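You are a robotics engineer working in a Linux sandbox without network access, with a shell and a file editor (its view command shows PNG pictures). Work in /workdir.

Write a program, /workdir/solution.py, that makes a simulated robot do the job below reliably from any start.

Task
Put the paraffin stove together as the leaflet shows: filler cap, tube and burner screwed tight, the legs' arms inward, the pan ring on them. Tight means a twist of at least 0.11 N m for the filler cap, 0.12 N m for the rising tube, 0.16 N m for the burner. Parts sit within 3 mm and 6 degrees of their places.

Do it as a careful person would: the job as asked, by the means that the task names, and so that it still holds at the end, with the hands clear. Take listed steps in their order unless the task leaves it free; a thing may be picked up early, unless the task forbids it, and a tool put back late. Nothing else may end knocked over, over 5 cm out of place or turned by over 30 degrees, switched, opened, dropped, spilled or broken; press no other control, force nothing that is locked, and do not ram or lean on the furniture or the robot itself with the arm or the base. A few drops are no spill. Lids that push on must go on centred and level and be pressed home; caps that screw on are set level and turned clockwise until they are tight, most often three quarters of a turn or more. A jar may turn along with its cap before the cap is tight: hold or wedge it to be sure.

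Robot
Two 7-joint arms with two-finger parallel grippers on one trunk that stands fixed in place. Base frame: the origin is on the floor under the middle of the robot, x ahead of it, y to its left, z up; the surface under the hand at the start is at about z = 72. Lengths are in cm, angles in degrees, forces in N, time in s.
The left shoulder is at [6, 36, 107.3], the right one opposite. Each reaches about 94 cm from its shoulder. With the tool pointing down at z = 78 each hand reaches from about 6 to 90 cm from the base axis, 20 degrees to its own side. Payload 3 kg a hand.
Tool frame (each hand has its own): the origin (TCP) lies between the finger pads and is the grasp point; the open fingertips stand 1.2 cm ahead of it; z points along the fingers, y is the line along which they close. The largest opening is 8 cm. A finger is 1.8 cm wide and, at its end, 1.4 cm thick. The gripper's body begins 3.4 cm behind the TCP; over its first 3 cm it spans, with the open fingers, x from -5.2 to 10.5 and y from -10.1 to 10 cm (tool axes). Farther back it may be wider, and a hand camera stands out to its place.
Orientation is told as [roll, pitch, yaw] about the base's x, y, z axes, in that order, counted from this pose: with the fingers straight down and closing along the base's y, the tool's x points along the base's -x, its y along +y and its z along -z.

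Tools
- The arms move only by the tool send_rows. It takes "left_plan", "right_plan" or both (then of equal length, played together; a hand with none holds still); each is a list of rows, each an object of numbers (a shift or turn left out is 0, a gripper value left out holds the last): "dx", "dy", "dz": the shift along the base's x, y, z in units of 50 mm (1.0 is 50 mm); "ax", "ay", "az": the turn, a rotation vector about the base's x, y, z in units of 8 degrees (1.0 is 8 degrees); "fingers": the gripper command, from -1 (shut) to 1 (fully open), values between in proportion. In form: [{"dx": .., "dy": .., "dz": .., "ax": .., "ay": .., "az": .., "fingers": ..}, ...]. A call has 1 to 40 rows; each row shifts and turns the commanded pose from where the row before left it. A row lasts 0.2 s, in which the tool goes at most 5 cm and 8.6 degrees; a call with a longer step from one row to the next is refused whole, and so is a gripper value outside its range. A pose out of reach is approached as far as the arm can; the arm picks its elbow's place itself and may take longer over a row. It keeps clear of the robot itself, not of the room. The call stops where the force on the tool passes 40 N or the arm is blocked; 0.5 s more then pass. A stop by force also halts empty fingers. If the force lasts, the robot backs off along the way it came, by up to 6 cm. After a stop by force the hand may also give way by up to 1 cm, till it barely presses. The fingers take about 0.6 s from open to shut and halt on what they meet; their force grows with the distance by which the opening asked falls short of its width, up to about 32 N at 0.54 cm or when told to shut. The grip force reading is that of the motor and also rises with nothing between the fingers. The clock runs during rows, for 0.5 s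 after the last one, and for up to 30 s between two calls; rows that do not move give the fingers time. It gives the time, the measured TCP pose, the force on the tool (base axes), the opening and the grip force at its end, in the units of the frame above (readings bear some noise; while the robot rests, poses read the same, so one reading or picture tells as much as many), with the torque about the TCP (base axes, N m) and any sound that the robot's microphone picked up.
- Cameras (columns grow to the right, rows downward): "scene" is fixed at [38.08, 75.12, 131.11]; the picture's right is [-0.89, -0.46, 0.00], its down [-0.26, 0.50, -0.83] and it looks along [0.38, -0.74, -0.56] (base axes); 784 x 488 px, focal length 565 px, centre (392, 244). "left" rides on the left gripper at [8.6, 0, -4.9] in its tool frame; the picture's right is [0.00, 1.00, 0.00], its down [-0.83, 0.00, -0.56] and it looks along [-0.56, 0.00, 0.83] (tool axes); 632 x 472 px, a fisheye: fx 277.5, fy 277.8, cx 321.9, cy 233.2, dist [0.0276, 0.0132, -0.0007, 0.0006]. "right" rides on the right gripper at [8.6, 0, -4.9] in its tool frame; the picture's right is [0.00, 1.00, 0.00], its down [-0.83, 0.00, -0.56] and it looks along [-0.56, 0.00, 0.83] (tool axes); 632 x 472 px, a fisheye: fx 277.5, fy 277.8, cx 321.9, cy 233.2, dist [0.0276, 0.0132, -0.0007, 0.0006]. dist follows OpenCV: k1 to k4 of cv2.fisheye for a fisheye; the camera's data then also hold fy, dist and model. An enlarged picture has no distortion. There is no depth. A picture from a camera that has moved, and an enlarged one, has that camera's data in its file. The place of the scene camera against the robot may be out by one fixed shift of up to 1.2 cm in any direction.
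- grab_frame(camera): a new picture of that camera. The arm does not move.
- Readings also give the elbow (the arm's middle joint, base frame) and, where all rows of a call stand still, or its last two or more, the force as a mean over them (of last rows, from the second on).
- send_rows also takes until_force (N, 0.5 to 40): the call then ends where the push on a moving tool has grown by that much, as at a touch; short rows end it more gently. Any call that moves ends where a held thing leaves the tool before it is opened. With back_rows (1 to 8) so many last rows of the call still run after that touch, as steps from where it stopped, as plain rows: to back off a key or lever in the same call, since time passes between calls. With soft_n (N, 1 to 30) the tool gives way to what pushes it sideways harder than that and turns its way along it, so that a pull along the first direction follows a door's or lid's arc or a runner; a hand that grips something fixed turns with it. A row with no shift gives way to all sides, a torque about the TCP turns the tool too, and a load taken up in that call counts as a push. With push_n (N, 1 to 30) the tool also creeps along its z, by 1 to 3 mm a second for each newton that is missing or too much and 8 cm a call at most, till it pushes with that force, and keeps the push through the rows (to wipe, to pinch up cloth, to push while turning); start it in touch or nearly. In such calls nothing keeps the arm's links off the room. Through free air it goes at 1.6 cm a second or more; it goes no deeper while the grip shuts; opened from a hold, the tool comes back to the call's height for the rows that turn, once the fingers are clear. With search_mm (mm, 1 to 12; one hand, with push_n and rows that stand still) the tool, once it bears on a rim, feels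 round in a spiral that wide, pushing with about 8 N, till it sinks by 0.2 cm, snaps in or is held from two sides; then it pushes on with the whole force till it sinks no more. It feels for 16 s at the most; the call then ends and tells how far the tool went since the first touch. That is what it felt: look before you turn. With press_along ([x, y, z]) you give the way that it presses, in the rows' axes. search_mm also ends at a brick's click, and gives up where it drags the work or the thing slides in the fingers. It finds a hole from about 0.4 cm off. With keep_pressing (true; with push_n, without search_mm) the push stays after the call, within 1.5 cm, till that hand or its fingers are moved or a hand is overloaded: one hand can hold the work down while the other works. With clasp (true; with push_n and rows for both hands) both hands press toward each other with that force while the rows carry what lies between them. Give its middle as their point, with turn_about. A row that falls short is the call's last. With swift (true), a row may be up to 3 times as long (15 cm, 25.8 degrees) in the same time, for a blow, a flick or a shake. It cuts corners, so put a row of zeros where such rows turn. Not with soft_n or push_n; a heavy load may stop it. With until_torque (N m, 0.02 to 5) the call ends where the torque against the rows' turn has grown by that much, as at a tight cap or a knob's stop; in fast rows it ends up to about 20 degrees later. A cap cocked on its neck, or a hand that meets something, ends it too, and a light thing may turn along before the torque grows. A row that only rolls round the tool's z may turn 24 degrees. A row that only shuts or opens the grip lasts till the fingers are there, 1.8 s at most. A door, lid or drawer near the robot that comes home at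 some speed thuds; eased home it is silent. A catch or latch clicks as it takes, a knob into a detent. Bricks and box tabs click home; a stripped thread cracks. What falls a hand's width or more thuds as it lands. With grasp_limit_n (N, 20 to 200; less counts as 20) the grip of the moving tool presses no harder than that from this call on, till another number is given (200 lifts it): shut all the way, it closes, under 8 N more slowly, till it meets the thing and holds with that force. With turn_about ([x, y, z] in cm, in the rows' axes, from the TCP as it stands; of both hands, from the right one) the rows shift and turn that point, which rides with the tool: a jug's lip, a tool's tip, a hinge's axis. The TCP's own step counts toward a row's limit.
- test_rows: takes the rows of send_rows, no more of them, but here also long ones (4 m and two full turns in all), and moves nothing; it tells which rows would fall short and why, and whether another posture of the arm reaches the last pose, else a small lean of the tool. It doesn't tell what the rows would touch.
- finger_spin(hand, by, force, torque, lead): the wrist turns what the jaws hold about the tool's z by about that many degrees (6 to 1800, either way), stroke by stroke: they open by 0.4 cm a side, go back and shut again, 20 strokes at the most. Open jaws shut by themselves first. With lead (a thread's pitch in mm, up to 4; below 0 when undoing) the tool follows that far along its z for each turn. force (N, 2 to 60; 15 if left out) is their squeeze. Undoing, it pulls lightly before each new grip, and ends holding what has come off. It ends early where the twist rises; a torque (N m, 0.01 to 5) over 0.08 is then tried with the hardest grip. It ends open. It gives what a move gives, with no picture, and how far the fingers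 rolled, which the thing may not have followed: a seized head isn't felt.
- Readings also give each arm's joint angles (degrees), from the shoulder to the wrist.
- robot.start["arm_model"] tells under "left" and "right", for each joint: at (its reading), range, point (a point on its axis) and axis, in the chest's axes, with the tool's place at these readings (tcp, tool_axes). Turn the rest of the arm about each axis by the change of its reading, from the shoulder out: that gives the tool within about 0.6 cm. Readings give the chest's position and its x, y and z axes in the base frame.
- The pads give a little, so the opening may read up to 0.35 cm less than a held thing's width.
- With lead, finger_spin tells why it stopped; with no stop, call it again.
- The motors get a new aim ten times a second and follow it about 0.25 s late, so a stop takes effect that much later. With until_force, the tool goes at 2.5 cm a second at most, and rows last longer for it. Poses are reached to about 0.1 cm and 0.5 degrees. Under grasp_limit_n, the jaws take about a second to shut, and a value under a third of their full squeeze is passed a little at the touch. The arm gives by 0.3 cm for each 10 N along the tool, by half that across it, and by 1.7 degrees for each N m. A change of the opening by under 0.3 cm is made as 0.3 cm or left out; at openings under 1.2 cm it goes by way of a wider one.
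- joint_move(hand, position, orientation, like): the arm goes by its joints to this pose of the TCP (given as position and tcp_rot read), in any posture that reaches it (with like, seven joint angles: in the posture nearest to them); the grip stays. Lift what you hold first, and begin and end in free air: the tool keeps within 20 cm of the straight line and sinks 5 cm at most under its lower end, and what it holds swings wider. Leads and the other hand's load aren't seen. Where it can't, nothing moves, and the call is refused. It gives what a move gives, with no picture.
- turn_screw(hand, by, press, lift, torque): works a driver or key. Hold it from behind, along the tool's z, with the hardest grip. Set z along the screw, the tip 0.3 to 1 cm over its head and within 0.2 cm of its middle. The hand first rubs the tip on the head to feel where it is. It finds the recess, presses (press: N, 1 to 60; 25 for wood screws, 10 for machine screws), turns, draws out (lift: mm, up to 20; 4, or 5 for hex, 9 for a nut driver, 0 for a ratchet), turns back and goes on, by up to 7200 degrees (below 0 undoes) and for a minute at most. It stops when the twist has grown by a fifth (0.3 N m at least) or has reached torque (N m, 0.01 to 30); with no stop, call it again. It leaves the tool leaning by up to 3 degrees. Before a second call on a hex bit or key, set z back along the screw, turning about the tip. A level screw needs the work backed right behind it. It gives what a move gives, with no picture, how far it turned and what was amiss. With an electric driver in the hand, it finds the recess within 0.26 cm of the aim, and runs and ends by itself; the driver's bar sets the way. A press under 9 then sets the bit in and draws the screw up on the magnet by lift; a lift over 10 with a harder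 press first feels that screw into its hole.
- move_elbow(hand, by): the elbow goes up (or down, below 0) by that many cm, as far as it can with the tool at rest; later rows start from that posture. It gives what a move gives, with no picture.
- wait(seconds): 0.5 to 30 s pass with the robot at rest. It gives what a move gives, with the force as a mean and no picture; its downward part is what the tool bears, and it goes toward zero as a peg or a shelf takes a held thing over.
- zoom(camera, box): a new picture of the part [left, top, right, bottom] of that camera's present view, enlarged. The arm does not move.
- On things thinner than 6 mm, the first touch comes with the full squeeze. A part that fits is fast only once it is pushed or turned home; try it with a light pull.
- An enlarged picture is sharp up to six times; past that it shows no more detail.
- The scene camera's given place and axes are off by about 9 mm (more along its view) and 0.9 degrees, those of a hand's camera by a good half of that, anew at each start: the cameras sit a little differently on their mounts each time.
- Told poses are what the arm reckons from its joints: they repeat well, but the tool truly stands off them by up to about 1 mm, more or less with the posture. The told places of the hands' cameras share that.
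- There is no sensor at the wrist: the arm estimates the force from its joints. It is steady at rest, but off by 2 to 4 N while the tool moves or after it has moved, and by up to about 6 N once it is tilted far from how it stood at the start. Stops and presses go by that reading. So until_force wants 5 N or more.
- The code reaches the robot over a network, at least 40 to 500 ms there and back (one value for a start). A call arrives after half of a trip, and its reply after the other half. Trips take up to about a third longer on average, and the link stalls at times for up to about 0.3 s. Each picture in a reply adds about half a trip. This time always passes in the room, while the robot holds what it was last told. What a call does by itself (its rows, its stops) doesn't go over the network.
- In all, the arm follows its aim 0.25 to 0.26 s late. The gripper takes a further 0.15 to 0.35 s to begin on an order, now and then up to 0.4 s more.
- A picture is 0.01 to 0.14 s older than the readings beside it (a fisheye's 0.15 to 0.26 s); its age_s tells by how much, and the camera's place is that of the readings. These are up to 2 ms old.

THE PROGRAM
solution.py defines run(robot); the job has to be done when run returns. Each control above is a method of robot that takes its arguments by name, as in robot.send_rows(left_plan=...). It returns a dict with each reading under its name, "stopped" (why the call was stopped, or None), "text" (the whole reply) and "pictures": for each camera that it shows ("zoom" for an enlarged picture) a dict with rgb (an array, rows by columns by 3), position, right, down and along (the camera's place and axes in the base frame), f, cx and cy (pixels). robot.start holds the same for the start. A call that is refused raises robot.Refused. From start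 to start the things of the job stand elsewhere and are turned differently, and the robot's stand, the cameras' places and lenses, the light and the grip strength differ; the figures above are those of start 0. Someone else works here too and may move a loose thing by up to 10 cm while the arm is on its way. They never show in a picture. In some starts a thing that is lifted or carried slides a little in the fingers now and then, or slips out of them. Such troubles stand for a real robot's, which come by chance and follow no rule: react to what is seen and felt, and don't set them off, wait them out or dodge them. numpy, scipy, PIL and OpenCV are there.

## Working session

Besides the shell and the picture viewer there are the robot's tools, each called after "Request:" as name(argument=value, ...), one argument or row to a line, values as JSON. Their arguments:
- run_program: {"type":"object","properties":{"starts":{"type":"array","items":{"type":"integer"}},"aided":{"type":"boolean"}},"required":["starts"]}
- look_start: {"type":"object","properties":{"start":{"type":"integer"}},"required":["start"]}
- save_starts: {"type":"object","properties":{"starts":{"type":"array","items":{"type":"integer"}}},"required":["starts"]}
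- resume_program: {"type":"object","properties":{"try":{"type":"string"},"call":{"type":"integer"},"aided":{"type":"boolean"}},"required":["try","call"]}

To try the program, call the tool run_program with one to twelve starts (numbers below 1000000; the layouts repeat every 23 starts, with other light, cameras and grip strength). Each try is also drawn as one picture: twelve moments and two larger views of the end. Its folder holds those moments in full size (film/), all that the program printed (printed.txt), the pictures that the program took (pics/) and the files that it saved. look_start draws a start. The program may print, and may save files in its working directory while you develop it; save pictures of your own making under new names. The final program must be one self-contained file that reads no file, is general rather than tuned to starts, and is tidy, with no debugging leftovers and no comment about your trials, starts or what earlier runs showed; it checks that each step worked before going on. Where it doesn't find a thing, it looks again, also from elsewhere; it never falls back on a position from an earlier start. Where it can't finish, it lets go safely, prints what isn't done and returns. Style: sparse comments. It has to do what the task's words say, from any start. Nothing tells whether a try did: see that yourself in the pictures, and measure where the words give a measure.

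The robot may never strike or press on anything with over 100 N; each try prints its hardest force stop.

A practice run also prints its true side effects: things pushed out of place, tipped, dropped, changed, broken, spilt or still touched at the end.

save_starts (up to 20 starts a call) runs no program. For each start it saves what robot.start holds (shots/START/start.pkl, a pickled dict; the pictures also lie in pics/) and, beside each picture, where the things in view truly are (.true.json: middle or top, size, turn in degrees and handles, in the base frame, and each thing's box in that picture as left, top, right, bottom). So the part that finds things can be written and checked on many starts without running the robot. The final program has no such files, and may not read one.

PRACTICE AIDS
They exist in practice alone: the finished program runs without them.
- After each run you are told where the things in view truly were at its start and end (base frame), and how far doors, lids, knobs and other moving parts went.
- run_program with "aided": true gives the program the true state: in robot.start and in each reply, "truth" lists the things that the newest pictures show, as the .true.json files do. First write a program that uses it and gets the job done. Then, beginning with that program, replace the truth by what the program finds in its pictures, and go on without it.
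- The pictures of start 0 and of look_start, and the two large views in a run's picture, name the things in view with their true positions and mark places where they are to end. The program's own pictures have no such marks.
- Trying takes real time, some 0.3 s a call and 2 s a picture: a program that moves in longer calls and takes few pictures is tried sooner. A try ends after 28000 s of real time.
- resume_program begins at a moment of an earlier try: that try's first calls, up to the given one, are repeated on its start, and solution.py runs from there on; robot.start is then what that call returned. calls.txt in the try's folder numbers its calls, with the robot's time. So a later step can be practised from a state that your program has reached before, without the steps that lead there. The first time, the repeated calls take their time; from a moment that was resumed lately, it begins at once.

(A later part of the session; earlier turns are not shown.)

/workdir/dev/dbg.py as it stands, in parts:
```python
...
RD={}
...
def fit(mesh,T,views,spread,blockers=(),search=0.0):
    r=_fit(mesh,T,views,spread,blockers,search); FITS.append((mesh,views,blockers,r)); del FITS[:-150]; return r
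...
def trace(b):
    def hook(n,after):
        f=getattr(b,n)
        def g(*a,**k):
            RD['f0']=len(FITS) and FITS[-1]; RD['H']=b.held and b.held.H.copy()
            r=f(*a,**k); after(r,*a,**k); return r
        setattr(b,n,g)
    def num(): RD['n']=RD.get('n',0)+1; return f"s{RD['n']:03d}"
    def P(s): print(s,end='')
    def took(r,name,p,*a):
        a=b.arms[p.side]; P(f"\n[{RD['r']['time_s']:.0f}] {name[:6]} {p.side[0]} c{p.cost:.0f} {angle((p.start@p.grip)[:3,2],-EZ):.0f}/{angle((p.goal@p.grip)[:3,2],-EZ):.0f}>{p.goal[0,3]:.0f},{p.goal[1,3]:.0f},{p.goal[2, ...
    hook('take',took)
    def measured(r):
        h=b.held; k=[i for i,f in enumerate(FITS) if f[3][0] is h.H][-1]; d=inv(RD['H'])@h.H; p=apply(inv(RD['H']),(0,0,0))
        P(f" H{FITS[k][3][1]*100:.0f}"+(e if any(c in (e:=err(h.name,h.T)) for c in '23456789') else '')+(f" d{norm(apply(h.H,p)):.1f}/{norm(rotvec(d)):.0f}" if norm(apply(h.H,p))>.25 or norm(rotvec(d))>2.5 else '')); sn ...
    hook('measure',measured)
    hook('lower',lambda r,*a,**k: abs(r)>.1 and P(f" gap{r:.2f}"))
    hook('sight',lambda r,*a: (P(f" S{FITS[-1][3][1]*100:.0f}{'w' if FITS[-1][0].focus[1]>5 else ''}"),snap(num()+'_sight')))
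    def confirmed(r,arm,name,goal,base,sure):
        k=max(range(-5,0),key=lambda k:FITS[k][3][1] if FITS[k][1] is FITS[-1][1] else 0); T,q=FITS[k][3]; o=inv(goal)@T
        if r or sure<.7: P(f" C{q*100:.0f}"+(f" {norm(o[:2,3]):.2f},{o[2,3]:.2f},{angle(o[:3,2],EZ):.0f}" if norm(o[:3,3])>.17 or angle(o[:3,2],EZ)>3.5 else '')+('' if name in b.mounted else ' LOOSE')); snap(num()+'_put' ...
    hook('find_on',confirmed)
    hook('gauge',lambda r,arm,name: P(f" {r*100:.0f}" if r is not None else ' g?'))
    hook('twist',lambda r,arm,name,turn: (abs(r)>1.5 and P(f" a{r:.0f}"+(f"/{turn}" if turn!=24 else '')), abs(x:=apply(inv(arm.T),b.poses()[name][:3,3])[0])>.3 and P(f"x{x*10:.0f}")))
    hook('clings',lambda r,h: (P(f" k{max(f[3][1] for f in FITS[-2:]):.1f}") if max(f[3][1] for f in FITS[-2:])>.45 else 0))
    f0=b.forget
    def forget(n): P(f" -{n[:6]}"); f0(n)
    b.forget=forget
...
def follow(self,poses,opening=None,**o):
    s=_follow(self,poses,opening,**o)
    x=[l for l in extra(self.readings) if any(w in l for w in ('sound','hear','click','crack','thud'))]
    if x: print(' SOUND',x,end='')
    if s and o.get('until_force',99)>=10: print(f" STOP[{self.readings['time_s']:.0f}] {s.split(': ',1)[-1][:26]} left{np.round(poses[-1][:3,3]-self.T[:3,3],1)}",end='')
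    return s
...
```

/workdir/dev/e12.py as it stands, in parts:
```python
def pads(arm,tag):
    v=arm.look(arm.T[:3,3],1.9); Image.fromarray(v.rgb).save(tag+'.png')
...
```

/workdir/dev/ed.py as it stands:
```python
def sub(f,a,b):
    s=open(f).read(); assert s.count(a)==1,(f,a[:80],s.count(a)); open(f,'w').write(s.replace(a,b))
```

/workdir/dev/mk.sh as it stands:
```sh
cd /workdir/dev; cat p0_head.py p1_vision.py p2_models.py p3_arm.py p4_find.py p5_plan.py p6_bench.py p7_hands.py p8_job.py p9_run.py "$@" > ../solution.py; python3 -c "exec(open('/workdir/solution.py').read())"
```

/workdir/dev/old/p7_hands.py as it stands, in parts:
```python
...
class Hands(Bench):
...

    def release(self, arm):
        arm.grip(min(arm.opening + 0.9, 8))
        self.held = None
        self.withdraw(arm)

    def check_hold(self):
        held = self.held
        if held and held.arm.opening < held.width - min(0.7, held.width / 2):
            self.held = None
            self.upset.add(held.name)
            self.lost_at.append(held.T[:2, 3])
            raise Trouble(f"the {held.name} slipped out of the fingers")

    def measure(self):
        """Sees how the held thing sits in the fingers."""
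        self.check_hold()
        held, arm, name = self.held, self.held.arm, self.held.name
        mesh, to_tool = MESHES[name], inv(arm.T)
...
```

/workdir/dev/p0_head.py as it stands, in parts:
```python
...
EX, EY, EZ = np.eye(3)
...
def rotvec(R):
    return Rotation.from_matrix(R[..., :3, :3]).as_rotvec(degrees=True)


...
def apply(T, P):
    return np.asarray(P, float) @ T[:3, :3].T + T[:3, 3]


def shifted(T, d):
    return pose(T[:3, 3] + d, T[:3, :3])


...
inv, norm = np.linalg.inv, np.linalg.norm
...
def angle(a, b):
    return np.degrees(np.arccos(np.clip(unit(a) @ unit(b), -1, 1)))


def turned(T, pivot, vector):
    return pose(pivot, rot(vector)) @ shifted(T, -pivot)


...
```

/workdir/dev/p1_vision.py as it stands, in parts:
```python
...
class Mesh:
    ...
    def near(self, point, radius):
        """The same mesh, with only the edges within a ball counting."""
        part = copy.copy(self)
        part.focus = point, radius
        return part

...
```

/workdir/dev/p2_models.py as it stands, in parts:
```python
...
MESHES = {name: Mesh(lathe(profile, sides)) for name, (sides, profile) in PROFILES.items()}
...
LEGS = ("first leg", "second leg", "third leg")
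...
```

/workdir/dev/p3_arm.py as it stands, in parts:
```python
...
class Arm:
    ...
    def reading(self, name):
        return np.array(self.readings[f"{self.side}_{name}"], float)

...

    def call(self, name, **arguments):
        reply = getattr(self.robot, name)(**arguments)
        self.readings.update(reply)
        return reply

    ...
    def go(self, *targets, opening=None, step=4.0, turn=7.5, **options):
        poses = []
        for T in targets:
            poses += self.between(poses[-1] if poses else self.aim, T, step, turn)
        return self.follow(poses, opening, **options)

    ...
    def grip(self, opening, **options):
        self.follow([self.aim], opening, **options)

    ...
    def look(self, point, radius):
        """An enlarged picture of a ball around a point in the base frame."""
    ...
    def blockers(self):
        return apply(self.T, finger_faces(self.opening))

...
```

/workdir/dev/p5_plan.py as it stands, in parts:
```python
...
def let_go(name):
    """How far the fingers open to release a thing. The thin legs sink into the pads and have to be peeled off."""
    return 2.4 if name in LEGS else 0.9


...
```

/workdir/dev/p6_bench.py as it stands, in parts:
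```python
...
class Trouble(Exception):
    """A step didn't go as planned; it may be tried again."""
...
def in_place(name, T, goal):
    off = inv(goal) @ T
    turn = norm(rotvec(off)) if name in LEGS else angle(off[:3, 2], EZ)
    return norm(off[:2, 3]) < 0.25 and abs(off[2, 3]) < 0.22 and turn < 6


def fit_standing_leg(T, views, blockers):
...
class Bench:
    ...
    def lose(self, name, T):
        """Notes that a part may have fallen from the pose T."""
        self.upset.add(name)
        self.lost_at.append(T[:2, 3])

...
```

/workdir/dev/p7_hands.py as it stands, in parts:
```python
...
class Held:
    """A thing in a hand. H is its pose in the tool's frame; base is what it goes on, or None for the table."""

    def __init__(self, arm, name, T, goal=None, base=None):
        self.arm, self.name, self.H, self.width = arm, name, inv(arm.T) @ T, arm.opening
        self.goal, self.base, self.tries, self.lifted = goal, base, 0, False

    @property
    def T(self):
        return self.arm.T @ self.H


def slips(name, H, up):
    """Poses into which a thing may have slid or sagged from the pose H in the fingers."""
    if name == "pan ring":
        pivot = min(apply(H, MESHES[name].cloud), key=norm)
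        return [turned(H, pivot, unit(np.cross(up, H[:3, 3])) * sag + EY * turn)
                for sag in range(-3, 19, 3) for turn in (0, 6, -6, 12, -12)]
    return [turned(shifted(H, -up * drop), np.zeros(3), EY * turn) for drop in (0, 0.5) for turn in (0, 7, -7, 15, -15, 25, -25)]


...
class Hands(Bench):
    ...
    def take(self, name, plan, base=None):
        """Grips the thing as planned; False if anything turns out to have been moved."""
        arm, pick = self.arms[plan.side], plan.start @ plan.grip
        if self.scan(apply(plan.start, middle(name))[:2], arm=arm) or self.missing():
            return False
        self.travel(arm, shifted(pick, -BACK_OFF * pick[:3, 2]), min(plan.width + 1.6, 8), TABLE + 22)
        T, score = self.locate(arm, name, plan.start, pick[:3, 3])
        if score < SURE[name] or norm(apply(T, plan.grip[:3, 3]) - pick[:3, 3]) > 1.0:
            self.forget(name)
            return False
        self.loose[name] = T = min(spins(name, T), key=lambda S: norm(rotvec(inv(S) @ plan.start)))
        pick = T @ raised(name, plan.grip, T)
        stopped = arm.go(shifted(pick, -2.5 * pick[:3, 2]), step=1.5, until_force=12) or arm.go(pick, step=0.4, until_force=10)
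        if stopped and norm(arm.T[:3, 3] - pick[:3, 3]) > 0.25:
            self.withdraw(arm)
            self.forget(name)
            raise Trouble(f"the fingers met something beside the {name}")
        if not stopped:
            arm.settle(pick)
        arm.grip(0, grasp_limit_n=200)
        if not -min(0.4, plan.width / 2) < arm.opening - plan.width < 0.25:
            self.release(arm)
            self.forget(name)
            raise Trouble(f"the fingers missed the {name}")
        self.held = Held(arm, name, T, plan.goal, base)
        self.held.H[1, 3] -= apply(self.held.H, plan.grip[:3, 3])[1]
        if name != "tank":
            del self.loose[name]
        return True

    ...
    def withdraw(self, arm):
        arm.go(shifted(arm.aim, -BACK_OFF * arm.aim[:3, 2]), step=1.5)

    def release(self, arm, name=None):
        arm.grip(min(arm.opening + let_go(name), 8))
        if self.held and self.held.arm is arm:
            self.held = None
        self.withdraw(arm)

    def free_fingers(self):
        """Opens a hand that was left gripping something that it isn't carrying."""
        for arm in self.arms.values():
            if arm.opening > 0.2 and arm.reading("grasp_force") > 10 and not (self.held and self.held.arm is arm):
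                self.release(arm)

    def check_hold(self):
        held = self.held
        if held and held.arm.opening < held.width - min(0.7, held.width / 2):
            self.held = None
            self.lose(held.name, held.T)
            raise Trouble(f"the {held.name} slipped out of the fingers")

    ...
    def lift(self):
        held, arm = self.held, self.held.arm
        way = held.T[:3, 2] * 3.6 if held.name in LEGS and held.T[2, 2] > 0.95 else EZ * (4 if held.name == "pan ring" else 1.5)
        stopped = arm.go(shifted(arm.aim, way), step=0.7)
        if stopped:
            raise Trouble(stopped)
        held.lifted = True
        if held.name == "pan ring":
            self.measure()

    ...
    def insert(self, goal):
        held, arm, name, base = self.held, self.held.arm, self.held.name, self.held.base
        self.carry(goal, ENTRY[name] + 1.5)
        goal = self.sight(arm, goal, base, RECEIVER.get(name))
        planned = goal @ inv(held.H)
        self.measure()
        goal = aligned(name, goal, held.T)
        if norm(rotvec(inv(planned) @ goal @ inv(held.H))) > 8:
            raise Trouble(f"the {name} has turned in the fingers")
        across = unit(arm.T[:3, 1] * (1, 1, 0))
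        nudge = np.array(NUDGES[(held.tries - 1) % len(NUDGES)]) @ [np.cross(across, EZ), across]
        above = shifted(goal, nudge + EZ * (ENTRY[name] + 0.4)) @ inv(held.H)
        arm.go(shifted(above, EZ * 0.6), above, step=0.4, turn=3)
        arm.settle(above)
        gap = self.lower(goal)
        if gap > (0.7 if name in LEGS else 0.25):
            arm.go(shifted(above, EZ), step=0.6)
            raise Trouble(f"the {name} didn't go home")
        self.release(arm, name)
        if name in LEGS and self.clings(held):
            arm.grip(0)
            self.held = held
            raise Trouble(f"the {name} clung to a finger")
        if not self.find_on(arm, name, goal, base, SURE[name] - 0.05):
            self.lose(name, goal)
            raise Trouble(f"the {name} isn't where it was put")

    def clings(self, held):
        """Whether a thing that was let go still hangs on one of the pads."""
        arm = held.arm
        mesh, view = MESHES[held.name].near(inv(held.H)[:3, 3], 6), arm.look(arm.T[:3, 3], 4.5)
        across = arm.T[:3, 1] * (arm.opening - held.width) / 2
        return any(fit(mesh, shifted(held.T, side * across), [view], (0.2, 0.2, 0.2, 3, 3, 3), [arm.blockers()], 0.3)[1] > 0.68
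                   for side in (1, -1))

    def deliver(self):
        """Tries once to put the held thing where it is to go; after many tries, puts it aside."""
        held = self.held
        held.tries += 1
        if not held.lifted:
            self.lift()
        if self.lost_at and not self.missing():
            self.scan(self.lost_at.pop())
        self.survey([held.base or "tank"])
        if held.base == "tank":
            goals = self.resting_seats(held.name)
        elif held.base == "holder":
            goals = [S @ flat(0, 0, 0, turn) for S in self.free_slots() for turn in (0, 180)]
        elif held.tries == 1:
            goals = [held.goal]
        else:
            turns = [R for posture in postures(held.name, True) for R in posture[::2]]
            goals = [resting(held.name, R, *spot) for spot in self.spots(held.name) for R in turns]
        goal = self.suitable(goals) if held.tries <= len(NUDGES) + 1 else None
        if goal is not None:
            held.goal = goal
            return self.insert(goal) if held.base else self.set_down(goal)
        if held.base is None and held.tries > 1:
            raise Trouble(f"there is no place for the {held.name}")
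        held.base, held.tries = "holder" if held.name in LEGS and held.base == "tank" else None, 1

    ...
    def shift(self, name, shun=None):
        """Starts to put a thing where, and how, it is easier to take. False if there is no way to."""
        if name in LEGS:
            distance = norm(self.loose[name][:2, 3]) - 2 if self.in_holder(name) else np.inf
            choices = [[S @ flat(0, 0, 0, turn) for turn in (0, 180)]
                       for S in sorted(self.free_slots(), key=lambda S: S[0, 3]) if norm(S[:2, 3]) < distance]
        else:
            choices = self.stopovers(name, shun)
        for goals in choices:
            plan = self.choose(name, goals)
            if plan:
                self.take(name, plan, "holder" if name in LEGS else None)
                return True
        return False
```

```bash
cd /workdir/dev && python3 - <<'EOF'
exec(open('ed.py').read())
sub('p7_hands.py','''        arm.grip(0, grasp_limit_n=200)
        if not -min(0.4, plan.width / 2) < arm.opening - plan.width < 0.25:
''','''        for opening in plan.width - np.array([0.1, 0.17, 0.3]) if name in LEGS else [0]:
            if arm.squeeze < 12:
                arm.grip(opening, grasp_limit_n=200)
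        if arm.squeeze < 12 or not -min(0.4, plan.width / 2) < arm.opening - plan.width < 0.25:
''')
sub('p7_hands.py','''arm.reading("grasp_force") > 10 and''','''arm.squeeze > 10 and''')
sub('p7_hands.py','''        if held and held.arm.opening < held.width - min(0.7, held.width / 2):''','''        if held and (held.arm.opening < held.width - min(0.7, held.width / 2) or held.arm.squeeze < 5):''')
sub('p3_arm.py','''    def call(self, name, **arguments):''','''    @property
    def squeeze(self):
        return float(self.reading("grasp_force"))

    def call(self, name, **arguments):''')
sub('p7_hands.py','''        self.release(arm, name)
        if name in LEGS and self.clings(held):
            arm.grip(0)
            self.held = held
            raise Trouble(f"the {name} clung to a finger")
''','''        if name in LEGS:
            self.release_leg()
        else:
            self.release(arm)
''')
sub('p7_hands.py','''    def release(self, arm, name=None):
        arm.grip(min(arm.opening + let_go(name), 8))
        if self.held and self.held.arm is arm:
            self.held = None
        self.withdraw(arm)
''','''    def release(self, arm):
        arm.grip(min(arm.opening + let_go(None), 8))
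        if self.held and self.held.arm is arm:
            self.held = None
        self.withdraw(arm)

    def release_leg(self):
        """Lets go of a leg that stands in a socket. If it clings to a pad, the jaws are snapped till it comes off."""
        held, arm = self.held, self.held.arm
        for _ in range(20):
            arm.grip(held.width + let_go(held.name))
            if not self.clings():
                self.held = None
                return self.withdraw(arm)
            arm.grip(0)
        raise Trouble(f"the {held.name} clings to a finger")
''')
s=open('p7_hands.py').read()
a=s.index("    def clings(self, held):"); b=s.index("    def deliver(self):")
s=s[:a]+'''    def clings(self):
        """Whether the thing that the fingers have just opened on went along with one of the pads."""
        held, arm = self.held, self.held.arm
        mesh, view = MESHES[held.name].near(inv(held.H)[:3, 3], 6), arm.look(arm.T[:3, 3], 4.5)
        travel = (arm.opening - held.width) / 2
        T, score = max((fit(mesh, shifted(held.T, share * travel * arm.T[:3, 1]), [view], (0.2, 0.2, 0.2, 3, 3, 3), [arm.blockers()], 0.3)
                        for share in (-1, -0.4, 0, 0.4, 1)), key=second)
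        return score > 0.65 and abs(apply(inv(arm.T) @ T, inv(held.H)[:3, 3])[1]) > travel - 0.2

'''+s[b:]
open('p7_hands.py','w').write(s)
sub('p5_plan.py','''    """How far the fingers open to release a thing. The thin legs sink into the pads and have to be peeled off."""''','''    """How far the fingers open to release a thing; for a leg, wider than it can lean in its socket."""''')
sub('dbg.py','''    hook('clings',lambda r,h: (P(f" k{max(f[3][1] for f in FITS[-2:]):.1f}") if max(f[3][1] for f in FITS[-2:])>.45 else 0))''','''    def clung(r):
        T,q=max((f[3] for f in FITS[-5:]),key=second); h=b.held
        P(f" {'CLING' if r else 'k'}{q*100:.0f}y{apply(inv(h.arm.T)@T,inv(h.H)[:3,3])[1]:.1f}")
    hook('clings',clung)''')
sub('dbg.py','''(f" F{a.reading('grasp_force'):.0f}" if name=='filler cap' else '')''','''(f" F{a.squeeze:.0f}" if name=='filler cap' else f" w{a.opening*100:.0f}/{a.squeeze:.0f}" if name in LEGS else '')''')
EOF
sh mk.sh dbg.py e11.py; cd ../runs; for s in 4 5 6; do for f in 024_start$s/ck_{8,9}*.pkl; do t=${f##*ck_}; echo -n "${t%.pkl} "; done; echo; done; grep -E " (951\.[0-9]|952\.[0-9]) " 024_start4/calls.txt | tr '\n' ';'; echo; grep -E " (951\.[0-9]|952\.[0-9]) " 024_start5/calls.txt | tr '\n' ';'; echo;  grep -E " (815\.[0-9]|816\.[0-9]) " 024_start6/calls.txt | tr '\n' ';'
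```

```text
817.8 841.2 857.0 881.1 902.4 929.7 951.5 979.1 988.2 99.9 
822.2 845.0 860.2 885.4 904.2 927.6 951.1 971.0 
815.3 834.9 856.9 878.9 898.4 922.4 923.8 93.2 968.4 988.3 
596 951.5 s send_rows;597 951.7 s zoom;598 952.2 s zoom;599 952.6 s zoom;
631 951.1 s send_rows;632 951.4 s zoom;633 951.7 s zoom;634 952.1 s zoom;
596 815.3 s send_rows;597 815.4 s zoom;598 815.6 s zoom;599 815.8 s zoom;
```

Request:
resume_program(
  try="024_start8",
  call=651,
  aided=true,
)

```text
start 8: the program ran to its end; ended at 1177 s after 176 calls; force stops 0; side effects: none; picture: runs/041_start8/film.png
truly, at the start (base frame, cm): stove tank middle [76.7, 5.7, 76.0], turned -112.0 degrees; stove leg middle [73.5, -8.1, 80.8], turned -89.0 degrees; stove leg middle [79.0, -7.9, 80.8], turned -89.0 degrees; stove leg middle [84.5, -7.8, 80.8], turned -89.0 degrees; pan ring middle [65.9, -24.6, 72.4], turned 57.0 degrees; spirit cup middle [61.6, -3.1, 72.6], turned -62.0 degrees; inner burner cap middle [78.5, 24.3, 72.6], turned -53.0 degrees; outer burner cap middle [62.0, 39.1, 72.9], turned -30.0 degrees; filler cap middle [78.8, 18.6, 72.7], turned 19.0 degrees; rising tube middle [81.8, 44.1, 73.1], turned -54.0 degrees; burner middle [61.6, 16.1, 74.0], turned -98.0 degrees; leg holder middle [79.3, -9.4, 73.8], turned -89.0 degrees
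truly, at the end (base frame, cm): stove tank middle [68.6, 6.9, 76.0], turned 170.0 degrees; stove leg middle [68.5, 2.3, 82.0], turned -100.0 degrees; stove leg middle [65.1, 11.0, 82.0], turned 140.0 degrees; stove leg middle [74.6, 9.6, 82.0], turned 20.0 degrees; pan ring middle [69.4, 7.6, 89.6], turned 71.0 degrees; spirit cup middle [69.4, 7.6, 83.0], turned -80.0 degrees; outer burner cap middle [69.4, 7.6, 86.8], turned -60.0 degrees; filler cap middle [70.2, 11.9, 79.9], turned -3.0 degrees; rising tube middle [69.4, 7.6, 81.4], turned -19.0 degrees; burner middle [69.4, 7.6, 84.7], turned -137.0 degrees; sheave middle [61.5, -61.5, 72.8], turned -90.0 degrees

[942] second r c1 2/0>64,12,74 L92 w39/23 S78 H89 k88y-0.0 C93 0.28,0.00,1 LOOSE
[988] second l c0 1/0>64,12,74 L92 w39/22 S83 H91 k85y-0.4 C90
[1034] first  r c4 42/42>74,-10,73 L97 w39/23 S79 H93 gap-0.10 k97y-0.1 C94 LOOSE
[1076] first  l c2 13/10>76,10,74 L91 w39/22 STOP[1078] the held thing left the to left[0. 0. 0.]
TROUBLE[1078] the held thing left the tool; the commanded pose i S85 H64e(-2,-1,12)y-1 d0.8/2 gap2.19
TROUBLE[1097] the first leg didn't go home S76 H83 d1.2/2 gap0.15 k81y0.2 C91
[1144] pan ri r c0 0/0>69,8,89 L86 H88 S77w H86 C84The stove is assembled.
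TRUE leg(-2,1,0)t1 leg(-1,2,0)t2 leg(0,1,0)t1 pan(0,0,0)t0
```

```bash
cd /workdir/dev && python3 - <<'EOF'
exec(open('ed.py').read())
sub('p6_bench.py','''    off = inv(goal) @ T
    turn = norm(rotvec(off)) if name in LEGS else angle(off[:3, 2], EZ)
    return norm(off[:2, 3]) < 0.25 and abs(off[2, 3]) < 0.22 and turn < 6
''','''    off = inv(goal) @ T
    if name in LEGS:
        return norm(off[:2, 3]) < 0.55 and abs(off[2, 3]) < 0.35 and norm(rotvec(off)) < 12
    return norm(off[:2, 3]) < 0.25 and abs(off[2, 3]) < 0.22 and angle(off[:3, 2], EZ) < 6
''')
sub('p7_hands.py','''    return [turned(shifted(H, -up * drop), np.zeros(3), EY * turn) for drop in (0, 0.5) for turn in (0, 7, -7, 15, -15, 25, -25)]
''','''    drops, turns = ((0, 0.6, 1.2, 1.8), (0, 5, -5, 12, -12)) if name in LEGS else ((0, 0.5), (0, 7, -7, 15, -15, 25, -25))
    return [turned(shifted(H, -up * drop), np.zeros(3), EY * turn) for drop in drops for turn in turns]
''')
sub('p7_hands.py','''        stopped = arm.go(shifted(arm.aim, way), step=0.7)
        if stopped:
            raise Trouble(stopped)
''','''        start = arm.aim
        if arm.go(shifted(start, way), step=0.7):
            self.check_hold()
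            arm.go(start, step=0.2, until_force=6)
            self.release(arm)
            self.lose(held.name, held.T)
            raise Trouble(f"the {held.name} slid in the fingers")
''')
EOF
sh mk.sh dbg.py e11.py
```

```text
(no output)
```

Request:
run_program(
  starts=[26,27,28,29,9,10,11],
  aided=true,
)

```text
start 26: the program ran to its end; ended at 1278 s after 775 calls; force stops 1, the hardest at 40 N; side effects: ps holder tipped; picture: runs/042_start26/film.png
truly, at the start (base frame, cm): stove tank middle [77.0, 6.7, 76.0], turned -91.0 degrees; stove leg middle [73.2, -5.1, 80.8], turned -92.0 degrees; stove leg middle [78.7, -5.3, 80.8], turned -92.0 degrees; stove leg middle [84.2, -5.5, 80.8], turned -92.0 degrees; pan ring middle [71.6, -27.0, 72.4], turned 130.0 degrees; spirit cup middle [61.6, 34.9, 72.6], turned -88.0 degrees; inner burner cap middle [86.6, 37.2, 72.6], turned 173.0 degrees; outer burner cap middle [68.9, 20.9, 72.9], turned 125.0 degrees; filler cap middle [61.7, 11.1, 72.7], turned 12.0 degrees; rising tube middle [81.9, 30.5, 73.1], turned 49.0 degrees; burner middle [64.5, 2.5, 74.0], turned 158.0 degrees; leg holder middle [79.0, -6.8, 73.8], turned -92.0 degrees
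truly, at the end (base frame, cm): stove tank middle [64.0, 5.4, 76.0], turned -143.0 degrees; stove leg middle [59.9, 26.2, 72.2], turned -170.0 degrees; stove leg middle [60.2, 25.0, 73.7], turned -130.0 degrees; stove leg middle [66.7, 29.3, 72.2], turned -156.0 degrees; pan ring middle [71.6, -27.0, 72.4], turned 130.0 degrees; spirit cup middle [64.0, 6.4, 83.0], turned -141.0 degrees; inner burner cap middle [64.0, 6.4, 86.6], turned 130.0 degrees; outer burner cap middle [64.0, 6.3, 86.8], turned 65.0 degrees; filler cap middle [61.4, 9.9, 79.9], turned -61.0 degrees; rising tube middle [64.0, 6.5, 81.4], turned 30.0 degrees; burner middle [64.0, 6.5, 84.7], turned 140.0 degrees; leg holder middle [62.3, 18.2, 75.0], turned 110.0 degrees; sheave middle [61.5, -61.5, 72.8], turned -90.0 degrees

[64] tank l c1 0/0>71,10,72 L77
[110] filler r c3 35/35>67,9,80 L87 F22 S85 H92 C86 46 46 39 27 15 8 a11 a2x3 a15x4 0
TROUBLE[283] there is no way to fit the rising tube from here
[320] burner r c2 18/18>59,-12,72 L75 H80
[366] tank l c1 0/0>63,6,72 L81
[404] rising l c1 0/0>79,31,73 L68 H61
[450] rising l c3 38/52>63,6,80 L86 S83 H81 C86 47 48 47 32 24 13 7 -1 a6 a4x4 a9x4 -1
[696] spirit l c0 0/0>64,6,82 L85 S73 H81 d0.4/0 C87
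[744] burner r c0 0/0>64,6,83 L86 S76 H85 C85 44 47 45 32 29 22 11 -0 a8 a14 -1
[971] inner  l c3 18/18>64,6,86 L87 S81 H88 C86
[1017] outer  l c2 10/10>64,6,86 L93 S76 H76 C87 -third 
TROUBLE[1084] the fingers missed the third leg
[1120] third  r c1 4/0>68,1,74 L81 w40/22 STOP[1126] the force on the tool pass left[-0.4  0.8 -0.2]
TROUBLE[1126] the force on the tool passed its limit at 40 N (th -holder S58w H76 gap3.36
TROUBLE[1155] the third leg didn't go home S59w H69e(-4,5,-8)y0 d0.7/8
TROUBLE[1157] the third leg has turned in the fingers S64w H74e(-3,4,-7)y0 d0.3/0 gap3.05
TROUBLE[1184] the third leg didn't go home S66w H72e(-3,3,-3)y-0 d0.4/3 gap3.49
TROUBLE[1203] the third leg didn't go home S68w H78e(-2,4,1)y-0 d0.5/4 gap3.49
TROUBLE[1221] the third leg didn't go home S62w H82e(-3,5,1)y-0 d0.4/4 gap3.91
TROUBLE[1240] the third leg didn't go home -pan ri
TROUBLE[1258] the right hand fell short
TROUBLE[1258] there is no place for the third leg SOUND ['heard: thud']Not done: first leg, second leg, third leg, pan ring
TRUE leg(110,115,-98)t90 leg(100,107,-83)t88 leg(165,64,-98)t90 pan(141,313,-172)t0

start 27: the program ran to its end; ended at 1039 s after 741 calls; force stops 0; side effects: none; picture: runs/042_start27/film.png
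truly, at the start (base frame, cm): stove tank middle [80.7, 6.8, 76.0], turned -88.0 degrees; stove leg middle [75.3, -6.1, 80.8], turned -83.0 degrees; stove leg middle [80.8, -5.4, 80.8], turned -83.0 degrees; stove leg middle [86.2, -4.8, 80.8], turned -83.0 degrees; pan ring middle [79.4, -20.3, 72.4], turned 94.0 degrees; spirit cup middle [87.0, 45.2, 72.6], turned 107.0 degrees; inner burner cap middle [79.9, 18.5, 72.6], turned 93.0 degrees; outer burner cap middle [74.6, 43.5, 72.9], turned 57.0 degrees; filler cap middle [68.6, 26.3, 72.7], turned -149.0 degrees; rising tube middle [74.0, 19.9, 73.1], turned -129.0 degrees; burner middle [78.8, 32.0, 74.0], turned 104.0 degrees; sheave middle [66.5, -56.5, 72.8], turned -90.0 degrees; sheave middle [66.5, -66.5, 72.8], turned -90.0 degrees; middle plate middle [77.0, -59.3, 73.6], turned -90.0 degrees
truly, at the end (base frame, cm): stove tank middle [68.7, 9.3, 76.0], turned -100.0 degrees; stove leg middle [73.5, 8.9, 82.0], turned -10.0 degrees; stove leg middle [64.5, 6.0, 82.0], turned -130.0 degrees; stove leg middle [66.1, 15.3, 82.0], turned 110.0 degrees; pan ring middle [67.9, 10.1, 89.6], turned 111.0 degrees; spirit cup middle [68.0, 10.1, 83.0], turned 106.0 degrees; inner burner cap middle [68.1, 10.1, 86.6], turned 109.0 degrees; outer burner cap middle [68.0, 10.1, 86.8], turned 72.0 degrees; filler cap middle [63.8, 10.9, 79.9], turned -158.0 degrees; rising tube middle [68.0, 10.1, 81.4], turned 56.0 degrees; burner middle [68.0, 10.1, 84.7], turned 79.0 degrees; sheave middle [66.5, -56.5, 72.8], turned -90.0 degrees

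[52] tank l c0 0/0>68,7,72 L74
[86] filler l c0 0/0>64,7,80 L88 F35 S74 H89e(0,-2,0) C89 46 44 38 31 19 10 a4 a16 0
[232] rising l c1 0/0>73,26,73 L65 H62e(0,-2,0) d0.1/4
[269] rising l c4 38/52>68,6,80 L86 S80 H82 C82 47 47 35 31 24 22 1 1 a10 a9 -2
[464] spirit l c2 18/18>68,6,82 L88 S69 H91 C89
[504] burner l c0 0/0>68,6,83 L82 S68 H76 C80 46 51 42 29 29 15 9 -2 a2 a13 -3
[697] inner  l c3 0/0>68,5,86 L67 S66 H72 d0.7/6 C90
[737] outer  l c2 0/0>68,5,86 L90 S70 H72e(-1,-2,0) C82
[780] third  r c1 2/0>72,-0,74 L81 w40/21 S80 H88 k94y0.3 C87 0.18,0.04,1
[824] second r c2 2/0>62,5,74 L81 w40/21 S81 H91 k93y-0.1 C91 0.18,0.01,2
TROUBLE[850] there is no way to fit the first leg from here
[880] tank l c1 0/0>68,10,72 L76
[914] first  r c4 44/42>76,-8,73 L89 w101/21 S73 H93 k96y0.5 C95 LOOSE
[956] first  r c4 28/26>66,17,74 L92 w40/20 S70 H88e(0,1,2)y-0 gap0.15 k90y-0.0 C92
[1006] pan ri r c0 0/0>68,10,89 L86 H90 S79w H87 C85The stove is assembled.
TRUE leg(1,-2,0)t2 leg(-2,0,0)t1 leg(0,0,0)t0 pan(0,-1,0)t0

start 28: the program ran to its end; ended at 1313 s after 865 calls; force stops 0; side effects: none; picture: runs/042_start28/film.png
truly, at the start (base frame, cm): stove tank middle [80.6, 9.8, 76.0], turned 14.0 degrees; stove leg middle [70.4, -3.3, 80.8], turned -120.0 degrees; stove leg middle [75.2, -6.0, 80.8], turned -120.0 degrees; stove leg middle [79.9, -8.8, 80.8], turned -120.0 degrees; pan ring middle [78.9, -24.2, 72.4], turned 47.0 degrees; spirit cup middle [87.3, 45.1, 72.6], turned 43.0 degrees; inner burner cap middle [85.8, 26.6, 72.6], turned -109.0 degrees; outer burner cap middle [80.3, 23.3, 72.9], turned 107.0 degrees; filler cap middle [81.2, 32.5, 72.7], turned -110.0 degrees; rising tube middle [65.4, 16.4, 73.1], turned 75.0 degrees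; burner middle [75.6, 49.2, 74.0], turned -2.0 degrees; leg holder middle [74.6, -7.4, 73.8], turned -120.0 degrees
truly, at the end (base frame, cm): stove tank middle [71.3, 15.9, 76.0], turned -34.0 degrees; stove leg middle [72.7, 10.6, 82.0], turned -64.0 degrees; stove leg middle [64.7, 16.1, 82.0], turned 177.0 degrees; stove leg middle [73.6, 20.0, 82.0], turned 56.0 degrees; pan ring middle [70.2, 15.4, 89.6], turned 93.0 degrees; spirit cup middle [70.4, 15.6, 83.0], turned 88.0 degrees; inner burner cap middle [70.3, 15.6, 86.6], turned -140.0 degrees; outer burner cap middle [70.3, 15.7, 86.8], turned -150.0 degrees; filler cap middle [67.9, 12.0, 79.9], turned -155.0 degrees; rising tube middle [70.3, 15.5, 81.4], turned -49.0 degrees; burner middle [70.3, 15.5, 84.7], turned -40.0 degrees; sheave middle [66.5, -56.5, 72.8], turned -90.0 degrees

[66] rising l c4 38/38>67,33,73 L77 STOP[70] the held thing left the to left[0.4 1.6 0. ]
TROUBLE[70] the held thing left the tool; the commanded pose i
TROUBLE[70] the rising tube slipped out of the fingers
[100] tank l c1 0/0>68,16,72 L85 -filler
[128] filler l c0 0/0>69,12,80 False
[154] filler l c2 18/18>69,12,80 L94 F42 S73 H90 C92 50 46 36 26 13 4 a13 -1
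[335] rising l c4 42/48>69,16,80 L78 STOP[337] the held thing left the to left[-0.  -0.   7.7]
TROUBLE[337] the held thing left the tool; the commanded pose i
TROUBLE[337] the rising tube slipped out of the fingers
[363] rising l c5 39/52>69,16,80 L83 S72 H82 C85 48 46 41 31 24 16 9 -2 a4 a13 -1
[589] spirit l c2 18/18>70,16,82 L88 S75 H88 C90
[632] burner l c0 0/0>70,16,83 L84 SOUND ['heard: thud'] STOP[639] the held thing left the to left[-1.2 -6.6  0.1]
TROUBLE[639] the held thing left the tool; the commanded pose i
TROUBLE[639] the burner slipped out of the fingers
[667] burner l c1 10/10>70,16,83 L89 S77 H79 C89 46 48 43 29 25 18 8 -2 a5 a9 -2
[886] inner  l c4 18/18>70,16,86 L82 S83 H85 C91
[932] outer  l c4 10/10>70,16,86 L89 S73 H72 C87
[975] third  l c1 2/0>74,10,74 L89 w40/21 S72 H93 k89y0.5 C86
[1023] second r c1 2/0>63,16,74 L91 w40/21 STOP[1025] the held thing left the to left[ 0.2  0.  -0. ]
TROUBLE[1025] the second leg slipped out of the fingers
[1047] second r c1 4/0>63,16,74 L90 w36/20 S80 H86 CLING93y-1.1 CLING93y-1.1 CLING93y-1.2 CLING93y-1.1 CLING94y-1.1 CLING93y-1.1 CLING93y-1.1 CLING94y-1.1 CLING94y-1.1 CLING93y-1.1 CLING93y-1.1 CLING93y-1.1 CLING96y0.0 CLING78y-1.2 CLING74y-1.2 CLING80y-1.2 CLING78y-1.2 CLING79y-1.2 k93y0.0 C92 0.42,0.03,2 -tank
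[1145] first  r c1 2/0>70,-5,73 False
[1164] first  r c1 2/0>70,-5,73 L80 w40/21 S79 H84 k77y-0.5 C70 0.06,-0.00,4 LOOSE
[1216] first  l c1 4/0>74,21,74 L87 w40/21 S72 H93 k76y-0.5 C90
[1276] pan ri r c1 0/0>70,16,89 L87 H90 S78w H88 C84 0.19,0.01,0The stove is assembled.
TRUE leg(-1,0,0)t1 leg(0,-2,0)t1 leg(-1,-3,0)t2 pan(0,-2,0)t0

start 29: the program ran to its end; ended at 1295 s after 844 calls; force stops 0; side effects: none; picture: runs/042_start29/film.png
truly, at the start (base frame, cm): stove tank middle [80.0, 4.8, 76.0], turned 46.0 degrees; stove leg middle [62.3, -18.0, 80.8], turned -84.0 degrees; stove leg middle [67.8, -17.4, 80.8], turned -84.0 degrees; stove leg middle [73.3, -16.8, 80.8], turned -84.0 degrees; pan ring middle [69.4, -32.1, 72.4], turned 108.0 degrees; spirit cup middle [60.4, 8.9, 72.6], turned -60.0 degrees; inner burner cap middle [66.2, 16.4, 72.6], turned -44.0 degrees; outer burner cap middle [82.5, 20.0, 72.9], turned 15.0 degrees; filler cap middle [60.4, -3.1, 72.7], turned 155.0 degrees; rising tube middle [62.7, 32.4, 73.1], turned 40.0 degrees; burner middle [67.9, 22.6, 74.0], turned -35.0 degrees; leg holder middle [68.2, -18.8, 73.8], turned -84.0 degrees
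truly, at the end (base frame, cm): stove tank middle [67.8, 10.6, 76.0], turned -16.0 degrees; stove leg middle [70.7, 5.8, 82.0], turned -46.0 degrees; stove leg middle [70.2, -9.5, 72.2], turned -84.0 degrees; stove leg middle [73.2, -16.9, 80.8], turned -83.0 degrees; pan ring middle [69.4, -32.1, 72.4], turned 108.0 degrees; spirit cup middle [67.0, 9.9, 83.0], turned -70.0 degrees; inner burner cap middle [66.9, 9.9, 86.6], turned -18.0 degrees; outer burner cap middle [66.9, 9.8, 86.8], turned 14.0 degrees; filler cap middle [65.7, 5.9, 79.9], turned 111.0 degrees; rising tube middle [66.9, 10.0, 81.4], turned 130.0 degrees; burner middle [66.9, 10.0, 84.7], turned -72.0 degrees

[59] tank l c0 0/0>69,2,72 L82
[102] filler r c2 18/18>71,-2,80 L93 F42 S75 H90 C88 47 45 39 27 15 9 a4 a10 2
[277] rising l c3 38/52>70,3,79 L78 S74 H72 C77 51 46 40 33 25 19 7 12 a11 a8 -1
[482] spirit l c1 10/10>71,2,82 L88 S75 H92 C90
[522] burner l c0 0/0>71,2,83 L86 S77 H85 C82 44 49 42 33 25 16 9 2 a11 a15 -2
[740] inner  l c2 0/0>71,2,86 L82 S75 H91 C88
[782] outer  l c2 10/10>71,2,86 L90 S74 H74 C85
[828] third  r c1 2/0>74,-4,74 L90 w38/21 S77 H79 k86y-0.0 C81
[878] second r c1 2/0>64,2,74 L82 w38/21 S81 H81 CLING91y-1.1 CLING93y-1.2 CLING95y-1.2 CLING93y-1.1 CLING94y-1.1 CLING85y1.2 CLING77y0.0 CLING78y0.0 CLING94y-1.2 CLING95y-1.2 CLING82y1.2 k65y1.2 C32 0.20,0.00,4 LOOSE
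TROUBLE[954] the second leg isn't where it was put -tank SOUND ['heard: thud']
TROUBLE[1025] there is no way to fit the second leg from here
[1055] tank l c1 0/0>67,2,72 L80
TROUBLE[1064] there is no way to fit the second leg from here
[1084] tank l c1 0/0>63,2,72 L79
TROUBLE[1093] there is no way to fit the second leg from here
[1111] tank l c1 0/0>64,-2,72 L79
TROUBLE[1121] there is no way to fit the second leg from here
[1148] tank r c1 0/0>68,-2,72 L79
TROUBLE[1160] there is no way to fit the second leg from here
[1180] tank r c1 0/0>66,6,72 L76
TROUBLE[1192] there is no way to fit the second leg from here
[1212] tank r c1 0/0>63,9,72 L78
TROUBLE[1222] there is no way to fit the second leg from here
[1241] tank r c1 0/0>63,13,72 L75
TROUBLE[1250] there is no way to fit the second leg from here
[1270] tank r c1 0/0>67,10,72 L75
TROUBLE[1281] there is no way to fit the second leg from hereNot done: first leg, second leg, pan ring
TRUE leg(0,-2,0)t2 leg(107,-112,-98)t90 leg(181,-142,-12)t3 pan(139,-398,-172)t0

start 9: the program ran to its end; ended at 1079 s after 813 calls; force stops 0; side effects: none; picture: runs/042_start9/film.png
truly, at the start (base frame, cm): stove tank middle [78.5, -1.6, 76.0], turned 35.0 degrees; stove leg middle [68.8, -22.5, 80.8], turned -69.0 degrees; stove leg middle [74.0, -20.5, 80.8], turned -69.0 degrees; stove leg middle [79.2, -18.6, 80.8], turned -69.0 degrees; pan ring middle [76.1, -42.0, 72.4], turned 62.0 degrees; spirit cup middle [66.5, 19.4, 72.6], turned -21.0 degrees; inner burner cap middle [74.0, 29.6, 72.6], turned -99.0 degrees; outer burner cap middle [63.6, 7.2, 72.9], turned -101.0 degrees; filler cap middle [63.1, -1.0, 72.7], turned -153.0 degrees; rising tube middle [63.1, 27.5, 73.1], turned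 10.0 degrees; burner middle [83.7, 16.7, 74.0], turned 178.0 degrees; leg holder middle [74.8, -21.8, 73.8], turned -70.0 degrees
truly, at the end (base frame, cm): stove tank middle [69.8, -2.3, 76.0], turned -69.0 degrees; stove leg middle [67.9, -7.4, 82.0], turned -99.0 degrees; stove leg middle [64.6, 1.6, 82.0], turned 141.0 degrees; stove leg middle [73.8, 0.0, 82.0], turned 21.0 degrees; pan ring middle [68.8, -2.1, 89.6], turned 90.0 degrees; spirit cup middle [68.7, -2.0, 83.0], turned -62.0 degrees; inner burner cap middle [68.8, -2.0, 86.6], turned -129.0 degrees; outer burner cap middle [68.8, -2.1, 86.8], turned -86.0 degrees; filler cap middle [64.8, -3.6, 79.9], turned 35.0 degrees; rising tube middle [68.8, -2.0, 81.4], turned 71.0 degrees; burner middle [68.8, -2.0, 84.7], turned 116.0 degrees
 -filler
[36] filler r c0 0/0>63,-15,72 False
[63] filler r c0 0/0>63,-15,72 L91 F24 H90
[98] tank l c1 0/0>69,-2,72 L82 -filler
[118] filler r c2 0/0>70,-6,80 False -filler
[124] filler r c2 10/10>70,-6,80 False -filler
[126] filler r c1 0/0>70,-6,80 False -filler
[132] filler r c2 10/10>70,-6,80 False
[156] filler r c2 0/0>70,-6,80 L95 F24 S79 H89 C90 45 48 36 31 22 5 a2 a3 g? a4x-4 a3x-7 5x-3 a3x-4 a3x-8 4 a4x-4 4
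[358] rising l c4 39/52>71,0,79 L74 S78 H75 C77 0.18,-0.02,1 49 50 42 35 24 a2/120 22 11 -7 a3 a4 a7 a4 a13 0
[574] tank l c0 0/0>68,-3,72 L79
[604] spirit l c0 0/0>68,-3,82 L88 S79 H89 C93
[642] burner l c1 18/18>68,-3,83 L88 S83 H80 C91 46 46 41 34 25 18 13 4 a10 a14 -1
[834] inner  l c2 0/0>69,-2,86 L84 S82 H91 C90
[874] outer  l c3 18/18>69,-2,86 L92 S80 H84 C91 0.10,-0.14,0
[912] third  r c1 2/0>68,-9,74 L90 w40/24 S83 H86 k94y-0.0 C94 0.26,-0.06,2
[954] second r c1 2/0>63,2,74 L95 w38/24 S84 H88 k86y0.3 C90 0.24,-0.07,3
[999] first  r c2 2/0>75,1,74 L92 w40/24 S71 H88 k61y0.0 C84
[1046] pan ri r c0 0/0>69,-2,89 L87 H90e(0,0,-2) S78w H86 C86 0.04,-0.19,0The stove is assembled.
TRUE leg(-1,0,0)t1 leg(-1,-2,0)t2 leg(-2,1,0)t1 pan(1,0,0)t0

start 10: the program ran to its end; ended at 496 s after 326 calls; force stops 0; side effects: none; picture: runs/042_start10/film.png
truly, at the start (base frame, cm): stove tank middle [65.6, 0.9, 76.0], turned -82.0 degrees; stove leg middle [66.9, -16.4, 80.8], turned -98.0 degrees; stove leg middle [72.3, -17.2, 80.8], turned -98.0 degrees; stove leg middle [77.8, -18.0, 80.8], turned -98.0 degrees; pan ring middle [77.7, -34.7, 72.4], turned -21.0 degrees; spirit cup middle [88.3, 8.1, 72.6], turned 86.0 degrees; inner burner cap middle [62.3, 28.9, 72.6], turned -72.0 degrees; outer burner cap middle [88.2, 23.5, 72.9], turned 176.0 degrees; filler cap middle [68.2, 17.8, 72.7], turned -77.0 degrees; rising tube middle [79.5, -2.0, 73.1], turned 129.0 degrees; burner middle [79.5, 19.5, 74.0], turned -9.0 degrees; sheave middle [61.5, -66.5, 72.8], turned -90.0 degrees; sheave middle [61.5, -76.5, 72.8], turned -90.0 degrees; middle plate middle [72.0, -69.3, 73.6], turned -90.0 degrees
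truly, at the end (base frame, cm): stove tank middle [63.8, 16.0, 76.0], turned -153.0 degrees; stove leg middle [66.9, -16.4, 80.8], turned -98.0 degrees; stove leg middle [72.3, -17.2, 80.8], turned -98.0 degrees; stove leg middle [77.8, -18.0, 80.8], turned -98.0 degrees; pan ring middle [77.7, -34.7, 72.4], turned -21.0 degrees; spirit cup middle [88.3, 8.1, 72.6], turned 86.0 degrees; inner burner cap middle [62.3, 28.9, 72.6], turned -72.0 degrees; outer burner cap middle [88.2, 23.5, 72.9], turned 176.0 degrees; filler cap middle [62.0, 20.9, 79.9], turned -178.0 degrees; rising tube middle [79.5, -2.0, 73.1], turned 129.0 degrees; burner middle [79.5, 19.5, 74.0], turned -9.0 degrees

[53] filler l c0 0/0>61,1,80 L91 F36 S69 H92 C83 45 39 35 27 15 6 a12 1
TROUBLE[172] there is no way to fit the rising tube from here
[198] tank l c0 0/0>63,5,72 L81
TROUBLE[208] there is no way to fit the rising tube from here
[235] tank r c0 0/0>64,9,72 L74
TROUBLE[246] there is no way to fit the rising tube from here
[266] tank r c0 0/0>67,6,72 L75
TROUBLE[276] there is no way to fit the rising tube from here
[304] tank l c1 0/0>69,-1,72 L81
TROUBLE[316] there is no way to fit the rising tube from here
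[337] tank l c1 0/0>70,3,72 L82
TROUBLE[349] there is no way to fit the rising tube from here
[376] tank r c0 0/0>63,13,72 L77
TROUBLE[388] there is no way to fit the rising tube from here
[407] tank r c1 0/0>67,12,72 L78
TROUBLE[415] there is no way to fit the rising tube from here
[442] tank l c0 0/0>70,9,72 L83
TROUBLE[453] there is no way to fit the rising tube from here
[472] tank l c0 0/0>64,17,72 L82
TROUBLE[484] there is no way to fit the rising tube from hereNot done: rising tube, spirit cup, burner, inner cap, outer cap, first leg, second leg, third leg, pan ring
TRUE leg(255,-126,-12)t2 leg(287,-81,-12)t2 leg(319,-36,-12)t2 pan(113,523,-172)t0 spi(-176,190,-104)t0 inn(-39,-113,-140)t0 out(-245,52,-139)t0 ris(-52,240,-83)t90 bur(-149,49,-107)t0

start 11: the program ran to its end; ended at 1148 s after 826 calls; force stops 0; side effects: none; picture: runs/042_start11/film.png
truly, at the start (base frame, cm): stove tank middle [84.7, 7.6, 76.0], turned -77.0 degrees; stove leg middle [58.8, -4.3, 80.8], turned -86.0 degrees; stove leg middle [64.2, -3.9, 80.8], turned -86.0 degrees; stove leg middle [69.7, -3.5, 80.8], turned -86.0 degrees; pan ring middle [76.4, -28.1, 72.4], turned -39.0 degrees; spirit cup middle [62.9, 36.2, 72.6], turned 117.0 degrees; inner burner cap middle [61.4, 28.9, 72.6], turned -5.0 degrees; outer burner cap middle [76.0, 25.4, 72.9], turned -95.0 degrees; filler cap middle [64.9, 19.9, 72.7], turned -107.0 degrees; rising tube middle [81.3, 39.9, 73.1], turned 152.0 degrees; burner middle [69.5, 13.0, 74.0], turned -162.0 degrees; leg holder middle [64.6, -5.4, 73.8], turned -86.0 degrees
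truly, at the end (base frame, cm): stove tank middle [65.0, 7.9, 76.0], turned -139.0 degrees; stove leg middle [68.5, 4.8, 82.0], turned -49.0 degrees; stove leg middle [59.4, 7.9, 82.0], turned -169.0 degrees; stove leg middle [66.8, 14.2, 82.0], turned 71.0 degrees; pan ring middle [64.9, 8.8, 89.6], turned -9.0 degrees; spirit cup middle [64.9, 8.9, 83.0], turned 72.0 degrees; inner burner cap middle [64.9, 9.0, 86.6], turned -19.0 degrees; outer burner cap middle [64.9, 8.9, 86.8], turned -109.0 degrees; filler cap middle [62.1, 12.2, 79.9], turned 115.0 degrees; rising tube middle [64.9, 8.9, 81.4], turned 34.0 degrees; burner middle [64.9, 8.9, 84.7], turned 159.0 degrees; sheave middle [61.5, -56.5, 72.8], turned -90.0 degrees

[50] burner l c0 0/0>73,35,72 L88 H81
[84] tank l c1 0/0>64,11,72 L75 -filler
[119] filler l c3 26/26>60,10,80 L87 F20 S82 H91 C88 46 51 39 28 21 6 a2 a9 5 a7 -2
[285] rising l c1 1/0>78,51,73 L62 H62
[322] rising l c3 38/52>64,9,80 L85 S75 H82 C86 49 49 46 32 24 a2/120 24 7 a2 -1 a5 a3 a5 a8x-3 -1
[520] spirit l c0 0/0>64,9,82 L84 S75 H86e(-1,-2,0) C89
[559] burner l c0 0/0>64,9,83 L81 S71 H82 C83 0.08,-0.19,0 53 51 40 36 36 21 14 1 a4 a11 -2
[733] inner  l c2 0/0>65,9,86 L83 S70 H90 C87
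[770] outer  l c2 0/0>65,9,86 L91 S78 H68 C87
[802] third  l c0 2/0>70,4,74 L90 w37/20 S74 H93e(0,-2,0)y0 CLING93y0.0 CLING93y0.0 CLING93y0.0 CLING93y1.2 CLING93y-0.0 CLING92y0.0 CLING94y-1.2 k76y-0.1 C67 -second
TROUBLE[904] the fingers missed the second leg -second
TROUBLE[938] the fingers missed the second leg -second
TROUBLE[977] the fingers missed the second leg
[1009] second r c1 4/0>58,8,74 L94 w38/20 S82 H90e(0,1,2)y0 k95y0.1 C95 0.25,-0.10,0
[1065] first  l c2 2/0>67,16,74 L87 w40/20 S69 H94 k94y0.1 C68
[1116] pan ri r c0 0/0>65,9,89 L89 H90 S81w H89 C89The stove is assembled.
TRUE leg(-1,0,0)t1 leg(0,0,0)t0 leg(0,-1,0)t0 pan(1,1,0)t0
```

```bash
cd /workdir/dev && cat > e13.py <<'EOF'
def run(robot):
    R=dict(robot.start); arm=Arm(robot,'right',R); RD['r']=R
    for start in (2.0,None,1.25):
        print('\nfrom',start,end=': ')
        for c in (.5,.46,.44,.42,.41,.40,.39,.38,.37,.36,.35,.34,.32,.3):
            if start: arm.grip(start)
            t=R['time_s']; arm.grip(c,grasp_limit_n=200); a=(arm.opening,arm.squeeze); t=R['time_s']-t
            arm.follow([arm.aim]*3)
            print(f"{c*100:.0f}>{a[0]*100:.0f}/{a[1]:.0f}"+(f"~{arm.opening*100:.0f}/{arm.squeeze:.0f}" if abs(arm.squeeze-a[1])>1.5 or abs(arm.opening-a[0])>.01 else ''),end=' ')
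        print(f'{t:.1f}s',end='')
    arm.grip(2.0)
EOF
sh mk.sh dbg.py e11.py e13.py
```

```text
(no output)
```

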